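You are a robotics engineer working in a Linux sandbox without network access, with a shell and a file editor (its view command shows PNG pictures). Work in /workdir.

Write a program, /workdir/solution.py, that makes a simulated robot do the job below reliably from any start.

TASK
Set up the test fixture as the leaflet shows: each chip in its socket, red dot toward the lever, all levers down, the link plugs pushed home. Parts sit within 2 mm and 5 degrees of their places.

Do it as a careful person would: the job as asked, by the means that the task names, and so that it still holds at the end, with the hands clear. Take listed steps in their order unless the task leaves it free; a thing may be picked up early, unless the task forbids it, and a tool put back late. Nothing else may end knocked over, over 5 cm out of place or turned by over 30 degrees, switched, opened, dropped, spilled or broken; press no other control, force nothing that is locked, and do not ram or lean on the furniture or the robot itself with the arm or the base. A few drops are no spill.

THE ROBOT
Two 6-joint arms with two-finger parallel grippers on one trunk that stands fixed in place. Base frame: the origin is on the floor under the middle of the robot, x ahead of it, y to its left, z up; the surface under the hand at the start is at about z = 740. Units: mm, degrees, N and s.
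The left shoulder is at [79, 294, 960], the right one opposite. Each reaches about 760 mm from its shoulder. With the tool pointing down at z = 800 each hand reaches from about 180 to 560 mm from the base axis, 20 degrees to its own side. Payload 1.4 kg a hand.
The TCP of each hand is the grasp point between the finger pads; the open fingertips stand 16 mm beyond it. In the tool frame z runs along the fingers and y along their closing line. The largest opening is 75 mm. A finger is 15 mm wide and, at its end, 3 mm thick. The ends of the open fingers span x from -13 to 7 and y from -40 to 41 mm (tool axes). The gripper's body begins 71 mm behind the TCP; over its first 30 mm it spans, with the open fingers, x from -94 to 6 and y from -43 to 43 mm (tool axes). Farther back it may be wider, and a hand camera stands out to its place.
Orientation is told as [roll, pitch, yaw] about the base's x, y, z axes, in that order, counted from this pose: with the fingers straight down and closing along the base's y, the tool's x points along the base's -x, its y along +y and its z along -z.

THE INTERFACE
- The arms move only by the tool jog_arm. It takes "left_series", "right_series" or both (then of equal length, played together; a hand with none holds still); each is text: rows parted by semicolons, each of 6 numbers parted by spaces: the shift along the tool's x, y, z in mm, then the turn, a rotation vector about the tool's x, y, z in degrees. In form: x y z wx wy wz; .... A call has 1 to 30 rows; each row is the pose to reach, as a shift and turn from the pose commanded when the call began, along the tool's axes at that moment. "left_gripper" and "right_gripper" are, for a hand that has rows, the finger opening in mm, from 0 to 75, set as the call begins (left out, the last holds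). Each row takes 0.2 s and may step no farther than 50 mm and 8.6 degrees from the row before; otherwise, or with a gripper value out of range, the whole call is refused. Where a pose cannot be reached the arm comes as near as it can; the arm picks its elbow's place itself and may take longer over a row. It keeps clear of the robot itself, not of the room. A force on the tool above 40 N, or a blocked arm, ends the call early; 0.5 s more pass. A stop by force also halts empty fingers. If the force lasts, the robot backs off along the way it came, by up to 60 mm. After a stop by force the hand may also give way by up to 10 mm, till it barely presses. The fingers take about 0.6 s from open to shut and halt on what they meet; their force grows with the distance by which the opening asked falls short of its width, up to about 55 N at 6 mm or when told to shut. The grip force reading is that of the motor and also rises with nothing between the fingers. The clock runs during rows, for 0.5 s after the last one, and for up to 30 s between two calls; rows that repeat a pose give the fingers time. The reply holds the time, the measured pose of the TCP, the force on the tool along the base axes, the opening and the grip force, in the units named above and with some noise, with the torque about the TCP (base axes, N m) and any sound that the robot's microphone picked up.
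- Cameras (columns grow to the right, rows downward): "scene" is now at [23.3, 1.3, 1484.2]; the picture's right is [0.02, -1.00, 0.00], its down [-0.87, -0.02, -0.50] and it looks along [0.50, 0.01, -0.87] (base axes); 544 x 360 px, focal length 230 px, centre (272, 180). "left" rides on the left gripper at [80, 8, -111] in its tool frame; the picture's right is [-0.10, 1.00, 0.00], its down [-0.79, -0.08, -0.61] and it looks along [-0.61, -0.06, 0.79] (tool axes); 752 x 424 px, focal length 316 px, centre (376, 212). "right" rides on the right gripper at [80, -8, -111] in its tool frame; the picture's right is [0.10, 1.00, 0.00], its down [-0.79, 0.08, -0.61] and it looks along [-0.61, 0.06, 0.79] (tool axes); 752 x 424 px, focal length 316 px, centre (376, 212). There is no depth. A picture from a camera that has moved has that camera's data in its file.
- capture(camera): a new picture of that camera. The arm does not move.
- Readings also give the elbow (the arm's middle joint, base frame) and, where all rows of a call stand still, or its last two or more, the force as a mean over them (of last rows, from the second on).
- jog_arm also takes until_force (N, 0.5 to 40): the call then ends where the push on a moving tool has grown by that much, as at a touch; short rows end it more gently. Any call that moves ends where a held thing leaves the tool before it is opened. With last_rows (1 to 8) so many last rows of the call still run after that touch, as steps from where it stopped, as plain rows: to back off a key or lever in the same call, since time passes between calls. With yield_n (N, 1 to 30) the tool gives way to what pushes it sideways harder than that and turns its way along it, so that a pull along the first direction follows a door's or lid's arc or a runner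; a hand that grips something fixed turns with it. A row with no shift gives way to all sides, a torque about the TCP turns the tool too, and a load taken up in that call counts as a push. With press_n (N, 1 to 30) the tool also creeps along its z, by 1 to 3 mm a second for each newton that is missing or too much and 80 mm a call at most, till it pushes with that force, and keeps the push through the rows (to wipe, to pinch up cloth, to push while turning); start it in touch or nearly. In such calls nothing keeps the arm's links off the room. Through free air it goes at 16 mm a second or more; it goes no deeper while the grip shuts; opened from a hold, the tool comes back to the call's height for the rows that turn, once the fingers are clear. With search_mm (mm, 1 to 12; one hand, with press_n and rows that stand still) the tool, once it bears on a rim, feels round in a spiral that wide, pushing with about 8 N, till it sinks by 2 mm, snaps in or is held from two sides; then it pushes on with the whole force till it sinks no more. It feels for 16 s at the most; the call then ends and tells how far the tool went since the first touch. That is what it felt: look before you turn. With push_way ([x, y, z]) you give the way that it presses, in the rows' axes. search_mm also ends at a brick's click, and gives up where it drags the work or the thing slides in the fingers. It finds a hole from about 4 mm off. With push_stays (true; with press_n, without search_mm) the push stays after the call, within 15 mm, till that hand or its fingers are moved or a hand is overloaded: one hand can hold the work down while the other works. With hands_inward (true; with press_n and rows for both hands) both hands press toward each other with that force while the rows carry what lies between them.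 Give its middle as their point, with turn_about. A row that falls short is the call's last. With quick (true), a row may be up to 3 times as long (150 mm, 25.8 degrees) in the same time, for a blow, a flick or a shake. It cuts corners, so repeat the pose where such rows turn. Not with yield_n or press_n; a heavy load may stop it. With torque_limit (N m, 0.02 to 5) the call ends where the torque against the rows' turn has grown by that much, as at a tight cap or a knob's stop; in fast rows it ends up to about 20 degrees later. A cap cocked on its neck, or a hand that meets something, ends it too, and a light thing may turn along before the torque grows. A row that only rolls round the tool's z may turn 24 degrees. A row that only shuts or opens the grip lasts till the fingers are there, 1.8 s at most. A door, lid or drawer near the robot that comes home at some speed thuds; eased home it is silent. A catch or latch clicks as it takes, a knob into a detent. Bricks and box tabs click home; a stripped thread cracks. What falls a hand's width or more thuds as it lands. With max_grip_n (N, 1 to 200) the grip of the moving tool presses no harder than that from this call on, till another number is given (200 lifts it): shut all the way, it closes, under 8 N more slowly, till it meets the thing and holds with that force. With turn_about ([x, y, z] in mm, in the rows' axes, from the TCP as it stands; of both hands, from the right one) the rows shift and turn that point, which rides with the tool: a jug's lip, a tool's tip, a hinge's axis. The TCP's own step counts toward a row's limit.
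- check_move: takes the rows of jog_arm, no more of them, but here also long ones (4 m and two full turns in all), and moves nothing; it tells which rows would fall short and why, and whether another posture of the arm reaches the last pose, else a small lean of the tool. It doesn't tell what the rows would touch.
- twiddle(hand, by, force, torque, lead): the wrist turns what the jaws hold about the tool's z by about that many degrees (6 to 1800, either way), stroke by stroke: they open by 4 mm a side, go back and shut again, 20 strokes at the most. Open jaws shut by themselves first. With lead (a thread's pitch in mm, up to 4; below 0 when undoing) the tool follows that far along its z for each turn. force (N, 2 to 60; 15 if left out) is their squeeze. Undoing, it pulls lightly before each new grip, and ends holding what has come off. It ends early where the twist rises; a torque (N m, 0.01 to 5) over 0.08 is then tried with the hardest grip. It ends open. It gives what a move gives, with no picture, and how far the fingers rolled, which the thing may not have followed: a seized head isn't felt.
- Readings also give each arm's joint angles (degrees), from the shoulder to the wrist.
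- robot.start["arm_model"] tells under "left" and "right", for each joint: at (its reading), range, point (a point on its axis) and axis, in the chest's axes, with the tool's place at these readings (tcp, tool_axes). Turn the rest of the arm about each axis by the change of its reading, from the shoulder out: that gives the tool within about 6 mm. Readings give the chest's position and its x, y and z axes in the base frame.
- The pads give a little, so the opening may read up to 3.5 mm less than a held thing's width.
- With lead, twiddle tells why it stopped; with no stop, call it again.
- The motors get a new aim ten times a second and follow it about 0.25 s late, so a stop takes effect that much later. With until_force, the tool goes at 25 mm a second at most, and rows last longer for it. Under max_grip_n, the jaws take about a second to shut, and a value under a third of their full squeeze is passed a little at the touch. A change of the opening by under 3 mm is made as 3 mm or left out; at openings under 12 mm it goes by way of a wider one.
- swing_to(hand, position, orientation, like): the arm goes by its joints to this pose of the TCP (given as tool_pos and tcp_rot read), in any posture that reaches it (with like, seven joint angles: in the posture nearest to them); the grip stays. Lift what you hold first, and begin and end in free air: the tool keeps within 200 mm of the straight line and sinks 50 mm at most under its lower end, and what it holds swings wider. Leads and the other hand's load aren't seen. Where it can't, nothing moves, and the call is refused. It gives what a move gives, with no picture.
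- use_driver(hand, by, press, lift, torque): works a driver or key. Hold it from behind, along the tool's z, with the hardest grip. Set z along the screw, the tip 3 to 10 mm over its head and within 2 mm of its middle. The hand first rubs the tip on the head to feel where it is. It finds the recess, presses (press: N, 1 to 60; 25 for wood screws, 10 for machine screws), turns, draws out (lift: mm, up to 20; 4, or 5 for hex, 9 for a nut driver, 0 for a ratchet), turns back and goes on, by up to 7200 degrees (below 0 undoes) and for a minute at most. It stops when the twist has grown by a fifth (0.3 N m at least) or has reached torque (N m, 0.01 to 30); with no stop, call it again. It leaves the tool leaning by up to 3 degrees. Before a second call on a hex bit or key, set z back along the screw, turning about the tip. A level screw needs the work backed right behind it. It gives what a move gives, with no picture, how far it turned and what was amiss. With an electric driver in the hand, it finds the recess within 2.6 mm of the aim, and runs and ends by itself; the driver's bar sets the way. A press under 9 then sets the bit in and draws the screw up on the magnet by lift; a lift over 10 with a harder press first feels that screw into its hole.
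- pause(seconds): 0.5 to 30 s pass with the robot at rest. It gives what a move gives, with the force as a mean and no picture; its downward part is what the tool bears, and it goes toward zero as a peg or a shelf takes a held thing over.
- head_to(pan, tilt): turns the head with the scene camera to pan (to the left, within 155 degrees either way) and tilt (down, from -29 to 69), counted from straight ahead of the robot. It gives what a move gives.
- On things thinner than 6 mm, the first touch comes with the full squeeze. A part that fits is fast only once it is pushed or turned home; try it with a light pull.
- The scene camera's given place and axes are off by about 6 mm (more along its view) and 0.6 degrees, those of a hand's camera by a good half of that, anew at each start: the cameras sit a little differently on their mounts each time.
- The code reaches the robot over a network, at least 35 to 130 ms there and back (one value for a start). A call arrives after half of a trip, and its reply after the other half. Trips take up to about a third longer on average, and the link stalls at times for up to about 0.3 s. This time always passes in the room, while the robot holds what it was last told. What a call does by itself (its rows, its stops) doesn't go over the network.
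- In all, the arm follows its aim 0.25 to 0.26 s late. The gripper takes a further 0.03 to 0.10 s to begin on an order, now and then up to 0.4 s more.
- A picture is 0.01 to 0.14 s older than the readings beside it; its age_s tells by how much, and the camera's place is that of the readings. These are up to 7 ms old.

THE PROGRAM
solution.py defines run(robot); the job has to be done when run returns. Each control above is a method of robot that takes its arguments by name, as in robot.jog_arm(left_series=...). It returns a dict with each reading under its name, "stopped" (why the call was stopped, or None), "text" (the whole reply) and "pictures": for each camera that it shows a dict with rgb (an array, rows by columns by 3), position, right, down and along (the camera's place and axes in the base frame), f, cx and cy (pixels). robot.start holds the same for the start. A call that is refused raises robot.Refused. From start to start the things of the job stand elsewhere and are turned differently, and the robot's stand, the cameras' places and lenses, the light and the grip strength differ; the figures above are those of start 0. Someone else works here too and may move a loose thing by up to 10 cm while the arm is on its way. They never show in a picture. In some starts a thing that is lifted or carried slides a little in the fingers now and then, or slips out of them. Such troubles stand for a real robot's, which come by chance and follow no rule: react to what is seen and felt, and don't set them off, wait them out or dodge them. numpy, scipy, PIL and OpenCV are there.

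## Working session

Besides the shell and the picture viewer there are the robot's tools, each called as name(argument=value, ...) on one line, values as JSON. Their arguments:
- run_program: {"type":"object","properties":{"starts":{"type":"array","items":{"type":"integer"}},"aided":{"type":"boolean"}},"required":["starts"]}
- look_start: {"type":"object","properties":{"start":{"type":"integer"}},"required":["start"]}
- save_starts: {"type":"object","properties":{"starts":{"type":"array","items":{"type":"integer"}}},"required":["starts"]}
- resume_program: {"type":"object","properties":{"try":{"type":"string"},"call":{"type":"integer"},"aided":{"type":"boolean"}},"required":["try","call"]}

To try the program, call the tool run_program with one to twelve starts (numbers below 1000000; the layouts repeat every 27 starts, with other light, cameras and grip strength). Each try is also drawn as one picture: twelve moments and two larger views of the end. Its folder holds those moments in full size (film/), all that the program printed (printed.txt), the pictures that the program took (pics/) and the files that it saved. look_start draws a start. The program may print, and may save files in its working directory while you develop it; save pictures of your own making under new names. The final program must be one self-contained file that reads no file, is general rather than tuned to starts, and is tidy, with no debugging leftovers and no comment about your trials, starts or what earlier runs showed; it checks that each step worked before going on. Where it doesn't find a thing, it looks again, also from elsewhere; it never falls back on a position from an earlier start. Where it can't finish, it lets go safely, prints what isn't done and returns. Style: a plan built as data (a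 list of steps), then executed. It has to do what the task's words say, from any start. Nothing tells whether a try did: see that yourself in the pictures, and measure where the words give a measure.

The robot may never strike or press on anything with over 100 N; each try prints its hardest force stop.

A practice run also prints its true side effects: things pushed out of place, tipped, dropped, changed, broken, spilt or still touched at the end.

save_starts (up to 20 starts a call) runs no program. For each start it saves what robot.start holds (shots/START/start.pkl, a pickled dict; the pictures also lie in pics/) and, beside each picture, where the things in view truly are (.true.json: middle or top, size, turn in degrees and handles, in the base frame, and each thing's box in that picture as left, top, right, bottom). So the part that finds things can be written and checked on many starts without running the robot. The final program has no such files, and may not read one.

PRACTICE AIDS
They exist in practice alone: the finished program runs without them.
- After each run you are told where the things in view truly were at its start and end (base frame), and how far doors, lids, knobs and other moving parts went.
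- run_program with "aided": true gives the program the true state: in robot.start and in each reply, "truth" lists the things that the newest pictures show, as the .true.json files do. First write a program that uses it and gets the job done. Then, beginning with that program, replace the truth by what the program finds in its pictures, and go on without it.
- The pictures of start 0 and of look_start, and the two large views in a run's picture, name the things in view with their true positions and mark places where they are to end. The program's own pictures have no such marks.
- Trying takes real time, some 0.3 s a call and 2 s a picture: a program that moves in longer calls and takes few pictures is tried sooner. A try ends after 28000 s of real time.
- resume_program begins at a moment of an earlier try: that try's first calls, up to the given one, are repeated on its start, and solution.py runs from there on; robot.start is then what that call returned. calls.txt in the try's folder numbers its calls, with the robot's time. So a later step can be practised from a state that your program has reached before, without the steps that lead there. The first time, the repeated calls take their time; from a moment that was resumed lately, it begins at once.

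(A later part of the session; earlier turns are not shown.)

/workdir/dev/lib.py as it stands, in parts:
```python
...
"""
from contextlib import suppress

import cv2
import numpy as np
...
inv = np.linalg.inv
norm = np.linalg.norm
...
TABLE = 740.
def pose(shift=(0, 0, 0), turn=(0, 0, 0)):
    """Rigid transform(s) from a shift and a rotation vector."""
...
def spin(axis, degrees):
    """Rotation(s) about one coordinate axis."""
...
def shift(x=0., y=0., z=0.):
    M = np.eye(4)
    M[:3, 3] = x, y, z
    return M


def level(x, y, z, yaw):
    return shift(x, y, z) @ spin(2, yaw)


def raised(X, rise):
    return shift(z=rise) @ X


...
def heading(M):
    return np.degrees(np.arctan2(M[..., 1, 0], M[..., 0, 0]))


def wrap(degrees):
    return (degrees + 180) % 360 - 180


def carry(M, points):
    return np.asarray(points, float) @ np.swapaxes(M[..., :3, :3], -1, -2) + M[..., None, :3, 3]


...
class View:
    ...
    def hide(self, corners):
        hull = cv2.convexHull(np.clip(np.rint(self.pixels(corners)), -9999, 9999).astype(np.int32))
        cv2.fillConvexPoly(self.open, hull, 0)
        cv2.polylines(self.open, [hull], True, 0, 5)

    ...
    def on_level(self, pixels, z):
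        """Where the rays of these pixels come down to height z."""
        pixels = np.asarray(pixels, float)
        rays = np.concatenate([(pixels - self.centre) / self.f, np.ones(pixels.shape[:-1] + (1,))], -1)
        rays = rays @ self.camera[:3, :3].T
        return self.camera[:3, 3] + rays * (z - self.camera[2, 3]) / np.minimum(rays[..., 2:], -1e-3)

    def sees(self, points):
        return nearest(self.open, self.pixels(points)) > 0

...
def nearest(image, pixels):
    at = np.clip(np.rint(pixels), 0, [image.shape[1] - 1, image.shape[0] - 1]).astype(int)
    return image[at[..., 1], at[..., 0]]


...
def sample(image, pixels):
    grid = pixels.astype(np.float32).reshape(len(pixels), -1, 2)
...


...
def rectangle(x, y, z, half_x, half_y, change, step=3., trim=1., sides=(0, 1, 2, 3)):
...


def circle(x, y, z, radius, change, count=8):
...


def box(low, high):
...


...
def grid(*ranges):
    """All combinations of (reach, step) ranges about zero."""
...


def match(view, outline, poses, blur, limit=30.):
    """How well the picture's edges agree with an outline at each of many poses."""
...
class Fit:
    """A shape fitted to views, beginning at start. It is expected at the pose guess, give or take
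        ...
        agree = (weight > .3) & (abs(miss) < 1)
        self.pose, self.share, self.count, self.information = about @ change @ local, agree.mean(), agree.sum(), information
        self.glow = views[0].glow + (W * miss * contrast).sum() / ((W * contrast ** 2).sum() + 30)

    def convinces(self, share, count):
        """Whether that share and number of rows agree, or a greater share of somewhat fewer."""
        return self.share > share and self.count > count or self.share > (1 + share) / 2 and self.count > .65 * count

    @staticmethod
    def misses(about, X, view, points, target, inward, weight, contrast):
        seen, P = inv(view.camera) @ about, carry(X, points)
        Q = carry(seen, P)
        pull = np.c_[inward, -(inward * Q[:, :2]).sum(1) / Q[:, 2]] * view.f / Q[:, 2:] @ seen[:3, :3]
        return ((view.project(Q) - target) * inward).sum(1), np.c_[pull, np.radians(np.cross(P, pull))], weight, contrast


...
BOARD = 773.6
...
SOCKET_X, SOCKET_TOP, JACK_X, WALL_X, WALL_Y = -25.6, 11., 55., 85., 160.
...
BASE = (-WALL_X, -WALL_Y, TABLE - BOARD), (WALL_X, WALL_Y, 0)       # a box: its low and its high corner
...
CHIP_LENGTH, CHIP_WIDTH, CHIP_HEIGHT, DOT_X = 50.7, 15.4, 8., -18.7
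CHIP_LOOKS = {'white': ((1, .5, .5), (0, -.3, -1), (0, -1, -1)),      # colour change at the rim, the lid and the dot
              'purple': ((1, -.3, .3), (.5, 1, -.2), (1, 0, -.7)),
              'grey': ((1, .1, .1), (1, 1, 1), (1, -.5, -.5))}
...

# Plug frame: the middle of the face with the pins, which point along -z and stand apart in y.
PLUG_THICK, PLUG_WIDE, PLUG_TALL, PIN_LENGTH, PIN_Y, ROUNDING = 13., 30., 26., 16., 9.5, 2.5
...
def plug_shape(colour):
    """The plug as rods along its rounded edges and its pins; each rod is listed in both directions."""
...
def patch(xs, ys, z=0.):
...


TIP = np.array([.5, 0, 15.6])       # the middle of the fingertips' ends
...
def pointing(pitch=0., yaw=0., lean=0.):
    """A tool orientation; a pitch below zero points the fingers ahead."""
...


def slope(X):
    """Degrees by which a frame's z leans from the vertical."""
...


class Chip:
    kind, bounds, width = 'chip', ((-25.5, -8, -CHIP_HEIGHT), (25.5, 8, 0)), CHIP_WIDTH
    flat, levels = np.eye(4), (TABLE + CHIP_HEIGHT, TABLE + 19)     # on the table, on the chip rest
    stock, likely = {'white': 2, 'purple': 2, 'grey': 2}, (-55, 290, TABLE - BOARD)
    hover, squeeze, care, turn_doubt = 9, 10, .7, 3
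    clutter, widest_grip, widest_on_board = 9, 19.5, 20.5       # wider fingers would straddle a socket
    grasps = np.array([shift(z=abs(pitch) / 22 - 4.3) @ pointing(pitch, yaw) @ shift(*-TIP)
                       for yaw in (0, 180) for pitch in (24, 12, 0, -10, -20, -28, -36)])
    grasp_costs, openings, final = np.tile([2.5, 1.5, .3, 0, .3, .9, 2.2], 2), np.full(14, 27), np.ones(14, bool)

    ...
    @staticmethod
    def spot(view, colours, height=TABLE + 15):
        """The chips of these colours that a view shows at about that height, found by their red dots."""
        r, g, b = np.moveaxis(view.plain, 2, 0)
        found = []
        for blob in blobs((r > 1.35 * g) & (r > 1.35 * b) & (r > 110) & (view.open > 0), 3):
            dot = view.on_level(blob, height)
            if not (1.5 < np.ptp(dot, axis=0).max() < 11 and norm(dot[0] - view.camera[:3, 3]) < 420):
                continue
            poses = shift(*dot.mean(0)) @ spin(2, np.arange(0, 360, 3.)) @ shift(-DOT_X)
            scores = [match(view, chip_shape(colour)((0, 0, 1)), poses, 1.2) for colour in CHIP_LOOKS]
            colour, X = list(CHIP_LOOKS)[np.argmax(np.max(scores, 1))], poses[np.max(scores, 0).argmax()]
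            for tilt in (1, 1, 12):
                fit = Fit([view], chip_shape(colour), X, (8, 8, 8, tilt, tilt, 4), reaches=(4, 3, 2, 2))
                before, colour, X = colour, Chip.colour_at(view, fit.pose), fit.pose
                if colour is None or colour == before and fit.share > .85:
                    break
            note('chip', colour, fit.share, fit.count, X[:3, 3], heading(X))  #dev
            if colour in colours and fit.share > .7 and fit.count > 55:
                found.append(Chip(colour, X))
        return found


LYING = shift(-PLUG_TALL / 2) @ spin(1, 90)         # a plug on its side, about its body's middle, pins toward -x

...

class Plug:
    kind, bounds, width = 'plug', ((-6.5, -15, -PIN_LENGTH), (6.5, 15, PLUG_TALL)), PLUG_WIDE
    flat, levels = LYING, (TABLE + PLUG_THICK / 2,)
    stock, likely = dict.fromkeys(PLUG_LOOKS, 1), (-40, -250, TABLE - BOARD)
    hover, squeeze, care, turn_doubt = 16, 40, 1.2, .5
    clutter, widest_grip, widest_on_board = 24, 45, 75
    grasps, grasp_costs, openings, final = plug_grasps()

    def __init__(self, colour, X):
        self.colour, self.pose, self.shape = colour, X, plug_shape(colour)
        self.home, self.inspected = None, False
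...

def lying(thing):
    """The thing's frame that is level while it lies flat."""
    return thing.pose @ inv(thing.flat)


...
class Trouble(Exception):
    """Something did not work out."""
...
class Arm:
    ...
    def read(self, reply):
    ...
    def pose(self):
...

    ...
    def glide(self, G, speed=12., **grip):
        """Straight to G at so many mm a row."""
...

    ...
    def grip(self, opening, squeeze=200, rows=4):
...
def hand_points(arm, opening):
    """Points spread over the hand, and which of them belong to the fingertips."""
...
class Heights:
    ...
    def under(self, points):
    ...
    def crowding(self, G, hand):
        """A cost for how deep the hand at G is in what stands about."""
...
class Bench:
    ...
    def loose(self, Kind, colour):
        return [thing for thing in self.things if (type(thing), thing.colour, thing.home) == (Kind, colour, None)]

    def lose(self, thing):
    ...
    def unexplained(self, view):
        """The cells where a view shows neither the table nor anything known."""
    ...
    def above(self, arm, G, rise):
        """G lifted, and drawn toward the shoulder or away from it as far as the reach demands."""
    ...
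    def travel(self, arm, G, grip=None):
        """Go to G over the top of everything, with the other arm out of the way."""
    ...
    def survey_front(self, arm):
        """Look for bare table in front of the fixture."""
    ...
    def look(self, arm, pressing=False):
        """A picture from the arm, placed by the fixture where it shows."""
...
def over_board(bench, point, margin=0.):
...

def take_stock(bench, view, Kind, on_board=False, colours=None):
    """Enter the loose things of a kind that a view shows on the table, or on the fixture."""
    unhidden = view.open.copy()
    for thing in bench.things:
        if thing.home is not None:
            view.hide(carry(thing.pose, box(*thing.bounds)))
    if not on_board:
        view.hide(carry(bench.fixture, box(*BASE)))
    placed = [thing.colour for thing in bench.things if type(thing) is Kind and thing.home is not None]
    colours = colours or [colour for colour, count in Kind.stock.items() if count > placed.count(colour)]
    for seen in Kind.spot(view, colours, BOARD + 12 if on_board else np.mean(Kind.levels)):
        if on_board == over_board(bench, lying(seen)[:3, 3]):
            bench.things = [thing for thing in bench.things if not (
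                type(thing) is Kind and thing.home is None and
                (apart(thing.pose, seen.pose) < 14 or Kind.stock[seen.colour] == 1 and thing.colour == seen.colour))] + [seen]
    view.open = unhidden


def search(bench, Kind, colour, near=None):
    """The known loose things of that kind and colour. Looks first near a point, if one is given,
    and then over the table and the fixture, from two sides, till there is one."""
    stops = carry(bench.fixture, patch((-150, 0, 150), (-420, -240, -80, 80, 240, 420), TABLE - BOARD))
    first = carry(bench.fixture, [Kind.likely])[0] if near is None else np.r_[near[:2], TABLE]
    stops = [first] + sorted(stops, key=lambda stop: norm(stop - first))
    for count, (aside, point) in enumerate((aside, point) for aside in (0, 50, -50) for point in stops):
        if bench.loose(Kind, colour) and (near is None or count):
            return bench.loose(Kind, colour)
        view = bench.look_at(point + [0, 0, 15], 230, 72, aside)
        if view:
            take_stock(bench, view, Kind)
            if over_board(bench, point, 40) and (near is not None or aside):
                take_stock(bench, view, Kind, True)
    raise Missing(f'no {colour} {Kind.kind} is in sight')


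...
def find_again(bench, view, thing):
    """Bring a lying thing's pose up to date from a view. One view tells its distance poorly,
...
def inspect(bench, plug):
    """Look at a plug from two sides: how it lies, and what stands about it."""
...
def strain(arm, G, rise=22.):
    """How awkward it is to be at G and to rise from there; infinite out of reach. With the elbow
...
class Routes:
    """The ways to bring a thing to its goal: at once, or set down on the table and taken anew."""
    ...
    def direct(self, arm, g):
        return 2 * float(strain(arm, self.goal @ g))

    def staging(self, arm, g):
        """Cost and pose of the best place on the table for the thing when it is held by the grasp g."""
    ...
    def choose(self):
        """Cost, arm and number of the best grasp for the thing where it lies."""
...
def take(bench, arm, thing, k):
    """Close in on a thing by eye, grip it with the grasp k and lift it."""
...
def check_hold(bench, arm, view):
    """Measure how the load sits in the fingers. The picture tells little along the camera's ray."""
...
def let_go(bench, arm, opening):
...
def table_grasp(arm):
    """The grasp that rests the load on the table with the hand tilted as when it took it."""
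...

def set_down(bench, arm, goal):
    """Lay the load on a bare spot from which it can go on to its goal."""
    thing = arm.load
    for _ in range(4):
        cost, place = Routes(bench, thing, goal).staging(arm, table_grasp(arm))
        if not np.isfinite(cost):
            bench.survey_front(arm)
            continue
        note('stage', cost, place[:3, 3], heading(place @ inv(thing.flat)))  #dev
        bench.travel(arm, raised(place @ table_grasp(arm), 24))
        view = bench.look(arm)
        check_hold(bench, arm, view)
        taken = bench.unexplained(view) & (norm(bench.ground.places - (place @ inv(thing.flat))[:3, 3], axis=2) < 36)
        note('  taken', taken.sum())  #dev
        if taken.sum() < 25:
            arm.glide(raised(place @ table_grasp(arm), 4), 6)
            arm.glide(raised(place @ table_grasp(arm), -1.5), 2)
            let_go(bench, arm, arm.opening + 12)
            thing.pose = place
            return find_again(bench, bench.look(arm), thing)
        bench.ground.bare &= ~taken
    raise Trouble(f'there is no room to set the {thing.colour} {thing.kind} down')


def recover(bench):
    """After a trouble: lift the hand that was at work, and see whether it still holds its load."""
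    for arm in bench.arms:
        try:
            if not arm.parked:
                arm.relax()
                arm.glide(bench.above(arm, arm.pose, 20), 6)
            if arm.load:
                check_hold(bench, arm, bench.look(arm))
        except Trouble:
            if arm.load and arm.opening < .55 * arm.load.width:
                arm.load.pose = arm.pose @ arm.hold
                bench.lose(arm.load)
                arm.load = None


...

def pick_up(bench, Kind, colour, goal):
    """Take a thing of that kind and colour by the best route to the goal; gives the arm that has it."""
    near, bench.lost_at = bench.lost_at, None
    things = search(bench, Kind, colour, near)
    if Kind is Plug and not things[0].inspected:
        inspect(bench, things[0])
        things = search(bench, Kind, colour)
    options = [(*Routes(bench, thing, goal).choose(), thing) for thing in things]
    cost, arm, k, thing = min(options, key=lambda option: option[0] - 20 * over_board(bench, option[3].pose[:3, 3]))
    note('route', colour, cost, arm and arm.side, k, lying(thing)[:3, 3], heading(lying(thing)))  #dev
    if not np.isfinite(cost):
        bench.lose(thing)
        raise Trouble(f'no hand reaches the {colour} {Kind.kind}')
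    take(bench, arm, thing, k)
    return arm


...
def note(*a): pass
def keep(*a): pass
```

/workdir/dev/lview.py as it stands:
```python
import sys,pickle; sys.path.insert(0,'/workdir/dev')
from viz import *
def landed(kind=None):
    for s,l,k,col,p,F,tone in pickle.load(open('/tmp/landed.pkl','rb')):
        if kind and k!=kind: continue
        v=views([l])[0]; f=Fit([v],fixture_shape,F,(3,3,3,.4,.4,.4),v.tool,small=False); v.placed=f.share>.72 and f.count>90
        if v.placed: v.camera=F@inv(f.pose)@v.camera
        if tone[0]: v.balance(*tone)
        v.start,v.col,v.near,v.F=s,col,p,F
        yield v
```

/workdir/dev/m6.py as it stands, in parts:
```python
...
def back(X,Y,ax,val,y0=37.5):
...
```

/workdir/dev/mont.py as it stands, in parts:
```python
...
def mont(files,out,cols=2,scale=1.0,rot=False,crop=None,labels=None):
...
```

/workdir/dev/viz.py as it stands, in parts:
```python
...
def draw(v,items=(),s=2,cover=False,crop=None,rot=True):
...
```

View /workdir/v/a.png

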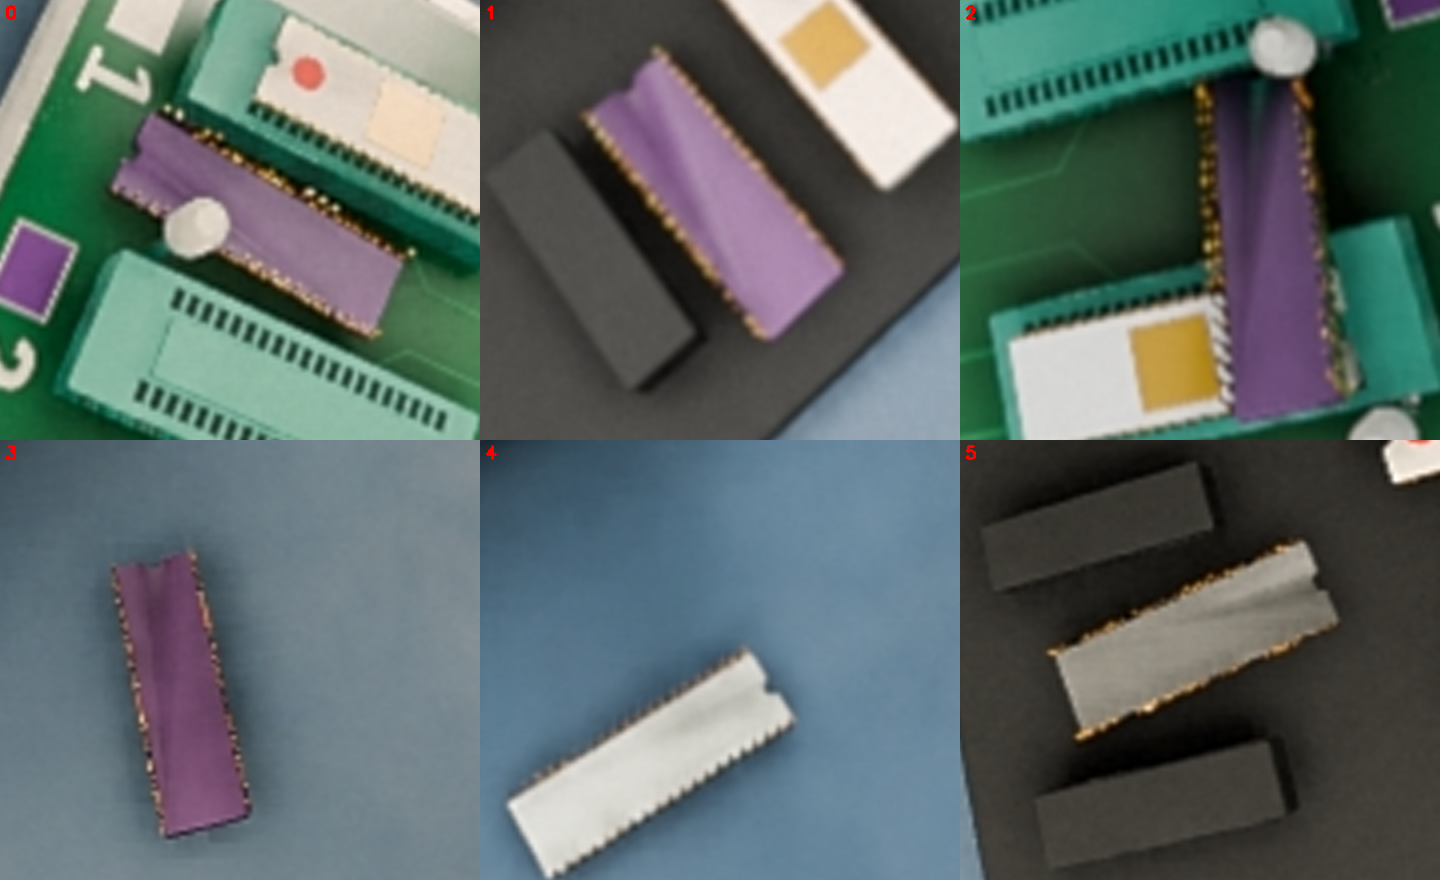

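```bash
cd /workdir && python3 - <<'E'
p='src/35_shapes.py'; s=open(p).read()
s=s.replace('''# Plug frame: the middle''','''def underside_shape(colour):
    """A chip on its back, about the middle of its underside."""
    outline = rectangle(0, 0, 0, CHIP_LENGTH / 2, CHIP_WIDTH / 2 - .3, CHIP_LOOKS[colour][0], 2)
    return lambda eye: outline


# Plug frame: the middle''')
open(p,'w').write(s)

p='src/37_things.py'; s=open(p).read()
s=s.replace('''class Chip:
    kind, bounds, width =''','''def from_above(view, height):
    """Places, 2 mm apart, on a level around the view's middle, their colours, and which of them show well."""
    places = grid((400, 2), (400, 2)).reshape(401, 401, 2) + view.on_level(view.centre, height)[:2]
    places = np.dstack([places, np.full((401, 401), height)])
    pixels = view.pixels(places)
    return places, sample(view.plain, pixels), (nearest(view.open, pixels) > 0) & (norm(places - view.camera[:3, 3], axis=2) < 420)


def peaks(merit, least, count):
    """The cells of a map's highest summits."""
    for _ in range(count):
        v, u = np.unravel_index(merit.argmax(), merit.shape)
        if merit[v, u] >= least:
            cv2.circle(merit, (int(u), int(v)), 14, -1, -1)
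            yield v, u


class Chip:
    upset, board_level = False, BOARD + 12
    kind, bounds, width =''')
s=s.replace('''    def spot(view, colours, height=TABLE + 15):''','''    def spot(view, colours, height):''')
s=s.replace('''LYING = shift(-PLUG_TALL / 2)''','''class UpturnedChip(Chip):
    """A chip that has fallen on its back. Its final grasps, steep and near one end, serve to turn it over."""
    upset, board_level = True, BOARD + 7
    bounds, levels = ((-25.5, -8, -3.2), (25.5, 8, 5)), (TABLE + 3.2, TABLE + 9.2)
    grasps = np.array([spin(2, yaw) @ shift(-13 * (pitch < -40), 0, abs(pitch) / 12 - 2.2) @ pointing(pitch) @ shift(*-TIP)
                       for yaw in (0, 180) for pitch in (24, 12, 0, -10, -20, -30, -44)])
    grasp_costs, final = np.tile([2.5, 1.5, .3, 0, .3, .9, 3], 2), np.arange(14) % 7 == 6

    def __init__(self, colour, X):
        super().__init__(colour, X)
        self.shape = underside_shape(colour)

    @staticmethod
    def mask(rgb, colour):
        r, g, b = np.moveaxis(rgb, -1, 0)
        purple = (r > 1.12 * g) & (b > 1.12 * g)
        return purple if colour == 'purple' else ~purple & (r > .9 * np.maximum(g, b)) & (r < 1.25 * b) & (r > 85)

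    @classmethod
    def spot(cls, view, colours, height):
        """Bars of a chip's size and colour without a red dot."""
        (places, rgb, clear), found, yaws = from_above(view, height), [], np.arange(0, 180, 6.)
        u, v = abs(carry(spin(2, -yaws), grid((32, 2), (32, 2), (0, 1)))[..., :2].T).transpose(0, 2, 1).reshape(2, -1, 33, 33)
        inside, about = (u < 24) & (v < 6), (u < 31) & (v < 13) & ((u > 27) | (v > 9))
        for colour in colours:
            mask = (cls.mask(rgb, colour) & clear).astype(np.float32)
            merits = np.array([cv2.filter2D(mask, -1, a / a.sum() - b / b.sum()) for a, b in zip(inside, about)])
            for cell in peaks(merits.max(0), .6, 3):
                X = level(*places[cell], yaws[merits[:, cell[0], cell[1]].argmax()])
                fit = max((Fit([view], underside_shape(colour), X, (8, 8, 8, tilt / 4, tilt, 4), reaches=(4, 3, 2, 2)) for tilt in (1, 12)),
                          key=lambda fit: fit.share - slope(fit.pose) / 100)
                ends = carry(fit.pose, patch((DOT_X, -DOT_X), [0]))
                note('upturned', colour, fit.share, fit.count, fit.pose[:3, 3], heading(fit.pose), slope(fit.pose))  #dev
                if fit.convinces(.65, 38) and view.sees(ends).all() and cls.mask(view.colours(ends), colour).all():
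                    found.append(cls(colour, fit.pose))
        return found


LYING = shift(-PLUG_TALL / 2)''')
s=s.replace('''class Plug:
    kind, bounds''','''class Plug:
    upset, board_level = False, BOARD + 12
    kind, bounds''')
a=s.index('''    @staticmethod
    def spot(view, colours, height=TABLE + PLUG_THICK'''); b=s.index('def lying(thing)')
s=s[:a]+'''    @classmethod
    def spot(cls, view, colours, height):
        """The plugs of these colours that a view shows resting at about that height."""
        places, rgb, clear = from_above(view, height + 1.5)
        masks, found, tries = cls.masks(rgb), [], grid((6, 3), (6, 3), (177, 6))
        for colour in colours:
            mask, shape, fits = (masks[colour] & clear).astype(np.float32), plug_shape(colour), []
            for cell in peaks(cv2.blur(mask, (11, 11)) - 1.5 * cv2.blur(mask, (35, 35)), .25, 4):
                poses = shift(*places[cell][:2], height) @ pose(tries * [1, 1, 0], tries * [0, 0, 1]) @ cls.flat
                scores = np.zeros(len(poses))
                for yaw in np.arange(-165, 180, 30):
                    some = abs(tries[:, 2] - yaw) <= 15
                    eye = (inv(level(*places[cell], yaw) @ cls.flat) @ view.camera)[:3, 3]
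                    scores[some] = match(view, shape(eye), poses[some], 1.5)
                for _ in range(3):
                    X = poses[scores.argmax()]
                    scores[abs(wrap(tries[:, 2] - tries[scores.argmax(), 2])) < 40] = -99
                    fit = Fit([view], shape, X, (6, 6, 3, 3, 3, 6), X @ inv(cls.flat), reaches=(5, 4, 3, 2))
                    inner = view.colour(carry(fit.pose, patch((-3, 3), (-9, 0, 9), 13)))
                    if inner is not None and cls.masks(inner)[colour]:
                        fits.append(fit)
            best = max(fits, key=lambda fit: fit.share * fit.count, default=None)
            if best: note(cls.__name__, colour, best.share, best.count, (best.pose @ inv(cls.flat))[:3, 3], heading(best.pose @ inv(cls.flat)))  #dev
            if best and best.convinces(.68, 40):
                found.append(cls(colour, best.pose))
        return found


class PlugOnEdge(Plug):
    upset, flat, levels = True, spin(0, 90) @ LYING, (TABLE + PLUG_WIDE / 2,)


class PlugOnHead(Plug):
    upset, flat, levels = True, spin(1, 90) @ PlugOnEdge.flat, (TABLE + PLUG_TALL / 2,)


UPSET_KINDS = {Chip: [UpturnedChip], Plug: [PlugOnEdge, PlugOnHead]}       # how else a thing that fell may rest


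'''+s[b:]
open(p,'w').write(s)

p='src/50_bench.py'; s=open(p).read()
s=s.replace("if (type(thing), thing.colour, thing.home) == (Kind, colour, None)]","if (thing.kind, thing.colour, thing.home) == (Kind.kind, colour, None)]")
open(p,'w').write(s)

p='src/60_handling.py'; s=open(p).read()
s=s.replace("if type(thing) is Kind and thing.home is not None]","if thing.kind == Kind.kind and thing.home is not None]")
s=s.replace("BOARD + 12 if on_board else","Kind.board_level if on_board else")
s=s.replace("                type(thing) is Kind and thing.home is None and\n","                thing.kind == Kind.kind and thing.home is None and\n")
s=s.replace('''            take_stock(bench, view, Kind)
            if over_board(bench, point, 40) and (near is not None or aside):
                take_stock(bench, view, Kind, True)
''','''            fallen = near is not None or aside != 0
            places = (False, True) if fallen and over_board(bench, point, 60) else (False,)
            for on_board in places:
                take_stock(bench, view, Kind, on_board)
            for Upset, on_board in product(UPSET_KINDS[Kind] * fallen, places):
                if len(bench.loose(Kind, colour)) < to_place(bench, Kind, colour):
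                    take_stock(bench, view, Upset, on_board, [colour])
''')
s=s.replace('''    placed = [thing.colour for thing in bench.things if thing.kind == Kind.kind and thing.home is not None]
    colours = colours or [colour for colour, count in Kind.stock.items() if count > placed.count(colour)]
''','''    colours = colours or [colour for colour in Kind.stock if to_place(bench, Kind, colour)]
''')
s=s.replace('''def take_stock(''','''def to_place(bench, Kind, colour):
    """How many things of that kind and colour are not yet in their places."""
    return Kind.stock[colour] - sum((thing.kind, thing.colour) == (Kind.kind, colour) and thing.home is not None for thing in bench.things)


def take_stock(''')
s=s.replace("        return 2 * float(strain(arm, self.goal @ g))","        return 10. if self.thing.upset else 2 * float(strain(arm, self.goal @ g))")
a=s.index('def pick_up(')
s=s[:a]+'''def turn_over(bench, arm, goal):
    """Swing a chip that was on its back up on its end, lean it toward its pins in a light grip
    while that end bears on the table, and let it sink onto them."""
    chip = arm.load
    foot = arm.hold @ spin(2, 180 * (arm.hold[2, 0] < 0)) @ shift(CHIP_LENGTH / 2)
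    standing = shift(-CHIP_LENGTH / 2, 0, -CHIP_HEIGHT) @ spin(1, 90) @ inv(foot)
    place = find_room(bench, arm, Chip(chip.colour, chip.pose), goal, lambda: standing)
    arm.glide(raised(place @ standing, -4), 3)
    arm.grip(0, 3)
    leaning = place @ shift(22, 0, -13) @ standing @ shift(*TIP) @ spin(1, -8) @ shift(*-TIP)
    arm.glide(leaning, 2.5)
    keep('mark', 'leaning'); arm.view()  #dev
    chip.pose, arm.load = place, None
    bench.lose(chip)
    arm.glide(pose(8 * place[:3, 0]) @ leaning, 2, grip=34)
    arm.glide(raised(arm.pose, 25), 6)


def topple(bench, plug):
    """Push a standing plug over with the closed fingers, toward where there is room."""
    heights, options, tries = bench.heights(), [], grid((36, 12), (180, 30))
    for X, arm in product(lying(plug) @ spin(2, np.array([0, 180])), bench.arms):
        poses = X @ shift(0, -22, 7) @ pointing(*tries.T) @ shift(*-TIP)
        costs = (strain(arm, poses) + heights.crowding(poses, hand_points(arm, 0)) + abs(tries[:, 0]) / 20
                 + heights.under(carry(X, patch((-12, 0, 12), (15, 25, 35)))).mean() / 4)
        options.append((costs.min(), arm, poses[costs.argmin()], 32 * X[:3, 1]))
    _, arm, G, push = min(options, key=lambda option: option[0])
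    bench.travel(arm, bench.above(arm, G, 35), 0)
    bench.look(arm)
    bench.lose(plug)
    for target in (G, pose(push) @ G, bench.above(arm, pose(push) @ G, 30)):
        arm.glide(target, 4)


def pick_up(bench, Kind, colour, goal):
    """Take a thing of that kind and colour by the best route to the goal; a standing plug is only laid flat."""
    near, bench.lost_at = bench.lost_at, None
    things = search(bench, Kind, colour, near)
    if Kind is Plug and things[0].upset:
        return topple(bench, things[0])
    if Kind is Plug and not things[0].inspected:
        return inspect(bench, things[0])
    options = [(*Routes(bench, thing, goal).choose(), thing) for thing in things]
    cost, arm, k, thing = min(options, key=lambda option: option[0] - 60 * over_board(bench, option[3].pose[:3, 3]))
    note('route', colour, cost, arm and arm.side, k, lying(thing)[:3, 3], heading(lying(thing)))  #dev
    if not np.isfinite(cost):
        bench.lose(thing)
        raise Trouble(f'no hand reaches the {colour} {Kind.kind}')
    take(bench, arm, thing, k)


def bring(bench, Kind, colour, goal, put_in):
    """Bring a thing to its goal, over the table where need be. put_in(arm) tells whether it is there."""
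    trouble, refusals = None, 0
    for _ in range(24):
        arm = next((arm for arm in bench.arms if arm.load), None)
        ready = arm and arm.load.final[arm.grasp]
        try:
            if not arm:
                pick_up(bench, Kind, colour, goal)
            elif ready and arm.load.upset:
                turn_over(bench, arm, goal)
            elif ready and refusals < 2 and np.isfinite(strain(arm, goal @ inv(arm.hold))):
                refusals += 1
                if put_in(arm):
                    return
            else:
                refusals = 0
                set_down(bench, arm, goal)
        except Missing:
            raise
        except Trouble as error:
            trouble = error
            recover(bench)
    raise trouble or Trouble(f'the {colour} {Kind.kind} does not go in')
'''
a=s.index('def set_down('); b=s.index('def recover(')
s=s[:a]+'''def find_room(bench, arm, thing, goal, grasp):
    """Carry the load over a spot that a look shows bare, and from which it can go on to its goal;
    gives the thing's pose there. grasp() gives the tool's pose relative to that."""
    for _ in range(4):
        cost, place = Routes(bench, thing, goal).staging(arm, grasp())
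        if not np.isfinite(cost):
            bench.survey_front(arm)
            continue
        note('stage', cost, place[:3, 3], heading(place @ inv(thing.flat)))  #dev
        bench.travel(arm, raised(place @ grasp(), 24))
        view = bench.look(arm)
        check_hold(bench, arm, view)
        taken = bench.unexplained(view) & (norm(bench.ground.places - (place @ inv(thing.flat))[:3, 3], axis=2) < 36)
        note('  taken', taken.sum())  #dev
        if taken.sum() < 25:
            return place
        bench.ground.bare &= ~taken
    raise Trouble(f'there is no room to set the {thing.colour} {thing.kind} down')


def set_down(bench, arm, goal):
    thing = arm.load
    place = find_room(bench, arm, thing, goal, lambda: table_grasp(arm))
    arm.glide(raised(place @ table_grasp(arm), 4), 6)
    arm.glide(raised(place @ table_grasp(arm), -1.5), 2)
    let_go(bench, arm, arm.opening + 12)
    thing.pose = place
    find_again(bench, bench.look(arm), thing)


'''+s[b:]
open(p,'w').write(s)
p='src/10_geometry.py'; s=open(p).read()
s=s.replace("from contextlib import suppress\n","from contextlib import suppress\nfrom itertools import product\n")
open(p,'w').write(s)
E
python3 build.py && cat > dev/upt.py <<'E'
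import sys; sys.path.insert(0,'/workdir/dev')
from lview import *
import lib,time
lib.note=lambda *a: log_.append(' '.join(str(round(float(x),2)) if isinstance(x,(float,np.floating)) else str(x) for x in a))
ims=[];labs=[]
for v in landed(sys.argv[1]):
    log_=[]; found=[]; t=time.time()
    for K in ([UpturnedChip] if sys.argv[1]=='chip' else [PlugOnEdge,PlugOnHead]):
        for on in (False,True):
            keep_=v.open.copy()
            if not on: v.hide(carry(v.F,box(*BASE)))
            for f in K.spot(v,[v.col],K.board_level if on else np.mean(K.levels)):
                if on==(abs(carry(inv(v.F),[lying(f)[:3,3]])[0,:2])<[WALL_X,WALL_Y]).all(): found.append(f)
            v.open=keep_
    if found or sys.argv[1]=='chip' and log_: print(v.start,v.n,len(found),'%.1f'%(time.time()-t),' | '.join(l[8:] for l in log_ if float(l.split()[2])>.55)[:170])
    for f in found: ims.append(draw(v,[(f.shape,f.pose)],s=2,crop=(f.pose[:3,3],120,100))); labs.append(f'{v.start}:{v.n} {v.col}')
mont(ims,'v/a.png',6,labels=labs)
E
python3 dev/upt.py chip
```

```text
built 1995 lines
100 60 1 0.3  white 0.84 48 [ 566.12 -310.51  780.06] 29.6 0.06 |  white 0.6 36 [425.41 -85.42 779.97] 89.71 0.69
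100 63 0 0.3  white 0.73 44 [410.11  -0.03 781.46] 90.03 0.0
100 174 0 0.3  grey 0.97 58 [351.64 -91.12 752.79] 151.64 3.31
100 231 0 0.3  purple 0.97 58 [369.88  35.94 751.7 ] 121.12 3.54 |  purple 0.8 48 [361.5   41.43 772.28] 120.35 1.11
101 58 1 0.3  white 0.72 43 [ 733.53 -102.36  746.67] 88.59 0.15
101 61 2 0.3  white 0.97 58 [488.6  105.26 744.52] 74.1 0.19 |  white 0.8 48 [500.38 470.65 748.3 ] -0.89 0.1 |  white 0.67 32 [407.82 474.26 746.71] -0.19 0.04 |  white 0.8 48 [629.1
101 157 1 0.3  purple 0.82 49 [475.04 -17.48 778.33] -3.95 0.13
101 159 1 0.3  purple 0.82 49 [475.59 -17.09 777.23] 175.06 0.0
101 460 0 0.3  grey 0.96 55 [ 400.12 -100.65  748.84] 151.34 0.02 |  grey 0.65 39 [360.46 129.39 745.83] 12.52 2.05 |  grey 0.7 42 [494.53 -92.21 781.31] -1.86 4.11 |  grey 0.8 48 [ 42
101 462 1 0.3  grey 0.77 46 [642.18 105.41 745.77] 25.18 1.26 |  grey 0.96 46 [397.3  -99.2  751.62] 152.31 0.01
104 168 1 0.3  purple 0.83 50 [374.6  304.19 751.08] 28.71 2.02
104 170 1 0.3  purple 0.95 53 [374.96 304.9  749.29] 27.09 1.12
104 247 1 0.3  grey 0.82 49 [494.23  47.82 782.06] -0.49 2.67
104 249 0 0.3  grey 0.58 30 [500.86 304.18 750.35] 22.51 0.0 |  grey 0.86 48 [540.6  198.69 782.4 ] -0.28 0.01 |  grey 0.89 47 [481.1  198.72 781.93] -0.36 0.0 |  grey 0.98 42 [493.89 
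108 54 0 0.3  white 0.66 29 [731.63 155.36 745.78] 8.46 0.02 |  white 0.57 24 [669.64 148.74 780.64] 8.26 0.02
108 56 3 0.3  white 0.8 40 [665.12 -44.3  747.17] 96.0 0.94 |  white 0.91 42 [ 495.96 -124.23  780.49] 0.08 2.14 |  white 0.87 48 [ 477.87 -176.12  780.58] 0.33 0.03
108 171 0 0.3  purple 0.97 58 [368.52 109.73 749.92] 119.45 0.07 |  purple 0.8 48 [361.63 109.03 771.88] 120.35 2.62
108 307 0 0.3  grey 0.98 59 [352.2   77.22 752.18] 40.97 3.34 |  grey 0.82 49 [477.88 -50.57 790.22] 1.15 0.23 |  grey 0.7 42 [352.83  67.78 774.02] 41.3 2.51 |  grey 0.82 49 [415.25  
108 309 0 0.3  grey 1.0 60 [349.26  76.31 753.11] 40.17 2.85
109 53 0 0.3  white 0.67 34 [488.83 268.37 744.86] -1.78 0.02 |  white 1.0 39 [487.18 301.91 744.42] -1.09 0.03 |  white 1.0 46 [475.32 263.96 771.47] -2.07 0.04
109 55 1 0.3  white 0.94 30 [491.28 299.32 744.  ] -0.95 1.45 |  white 0.86 25 [438.24 305.54 779.07] -1.42 0.0
109 121 0 0.3  purple 0.72 43 [458.53 144.45 780.44] 82.07 0.04
109 123 0 0.3 
109 196 0 0.3 
109 200 1 0.3  grey 0.62 37 [487.74 299.24 745.82] -0.27 1.81 |  grey 0.67 40 [501.   361.76 747.23] -2.58 0.14 |  grey 0.92 55 [479.75 224.34 746.1 ] 171.54 3.39
95 181 1 0.3  purple 0.82 49 [349.31  58.8  747.39] 144.47 0.02
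95 183 1 0.3  purple 0.83 50 [348.53  59.01 751.41] 145.11 0.01
95 284 1 0.3  grey 0.59 30 [ 549.15 -316.07  744.45] 0.07 0.02 |  grey 0.58 35 [712.53 -33.17 746.47] 107.47 8.65 |  grey 0.98 49 [481.26  15.22 783.97] 0.43 2.38 |  grey 0.77 46 [489
95 286 1 0.3  grey 0.98 53 [ 308.96 -117.11  742.38] 73.08 0.02 |  grey 0.66 33 [ 327.72 -117.13  778.36] 72.49 1.67 |  grey 0.81 26 [ 753.97 -136.54  781.69] 0.25 0.01
97 79 0 0.3  purple 0.71 34 [518.51 179.17 749.19] 11.04 1.74
97 81 0 0.3  purple 0.97 56 [513.71 178.91 752.94] 9.36 2.49
97 124 0 0.3  grey 0.95 54 [546.9  103.2  784.79] 151.76 2.1
97 127 0 0.3  grey 0.65 31 [729.3  -18.23 748.03] 89.08 0.11 |  grey 0.93 51 [544.81 106.4  786.17] 150.98 2.14
97 251 1 0.3  white 0.98 59 [352.66  60.22 743.39] 88.64 0.02 |  white 0.62 33 [666.58  88.44 782.31] 90.07 2.49
97 253 1 0.3  white 0.97 58 [352.67  60.18 743.44] 88.55 0.01 |  white 0.92 47 [415.73  58.4  779.64] 89.82 0.0
98 91 0 0.3  purple 0.96 53 [524.03  56.81 748.33] 156.52 1.92
98 94 0 0.3  purple 0.82 49 [494.18  89.25 778.26] 155.42 2.73 |  purple 0.67 40 [464.67 224.64 766.99] 13.07 0.72
98 169 1 0.3  grey 0.95 57 [554.73 217.73 747.87] 21.07 0.02 |  grey 1.0 60 [583.7  149.31 753.12] 13.05 2.71 |  grey 0.98 59 [575.27 154.95 772.23] 10.14 7.36 |  grey 0.65 39 [832.32
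98 172 1 0.3  grey 0.65 39 [555.83 222.92 747.01] 24.12 0.33 |  grey 0.77 46 [610.88 158.04 748.78] 10.71 8.89 |  grey 0.57 34 [631.36 153.11 781.21] 8.95 0.02
98 318 1 0.3  white 1.0 60 [556.28 222.39 745.8 ] 21.76 0.1 |  white 0.97 58 [387.4  120.27 749.15] 113.6 0.0 |  white 0.6 36 [519.03 210.78 780.22] 21.3 6.95 |  white 0.89 48 [ 412.3
```

```bash
cd /workdir && ls src dev exp && wc -l src/*.py
```

```text
dev:
C0.pkl
ba.py
base.py
bc.py
data.py
ef.py
feas.py
gaps.pkl
grip.pkl
hand.py
jl.py
kin.py
landed.py
layout.py
lf.py
lib.py
lv.py
lview.py
m1.py
m2.py
m3.py
m4.py
m5.py
m6.py
m7.py
m8.py
m9.py
mont.py
o.sh
pf.py
plot.py
rec.py
rows.pkl
show.py
stiff.py
sv.py
t1.py
t2.py
t3.py
t4.py
td.py
upt.py
viz.py
w.py

exp:
a0.py
c1.py
d1.py
e1.py
e2.py
e3.py
e4.py
e5.py
e6.py
h1.py
l1.py
l2.py
l3.py
p1.py
p2.py
p3.py
r1.py

src:
10_geometry.py
20_kinematics.py
30_vision.py
35_shapes.py
37_things.py
40_arm.py
50_bench.py
60_handling.py
70_chips.py
75_levers.py
80_plugs.py
90_plan.py
   88 src/10_geometry.py
   67 src/20_kinematics.py
  203 src/30_vision.py
  103 src/35_shapes.py
  214 src/37_things.py
  254 src/40_arm.py
  320 src/50_bench.py
  396 src/60_handling.py
   61 src/70_chips.py
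   95 src/75_levers.py
  101 src/80_plugs.py
   45 src/90_plan.py
 1947 total
```

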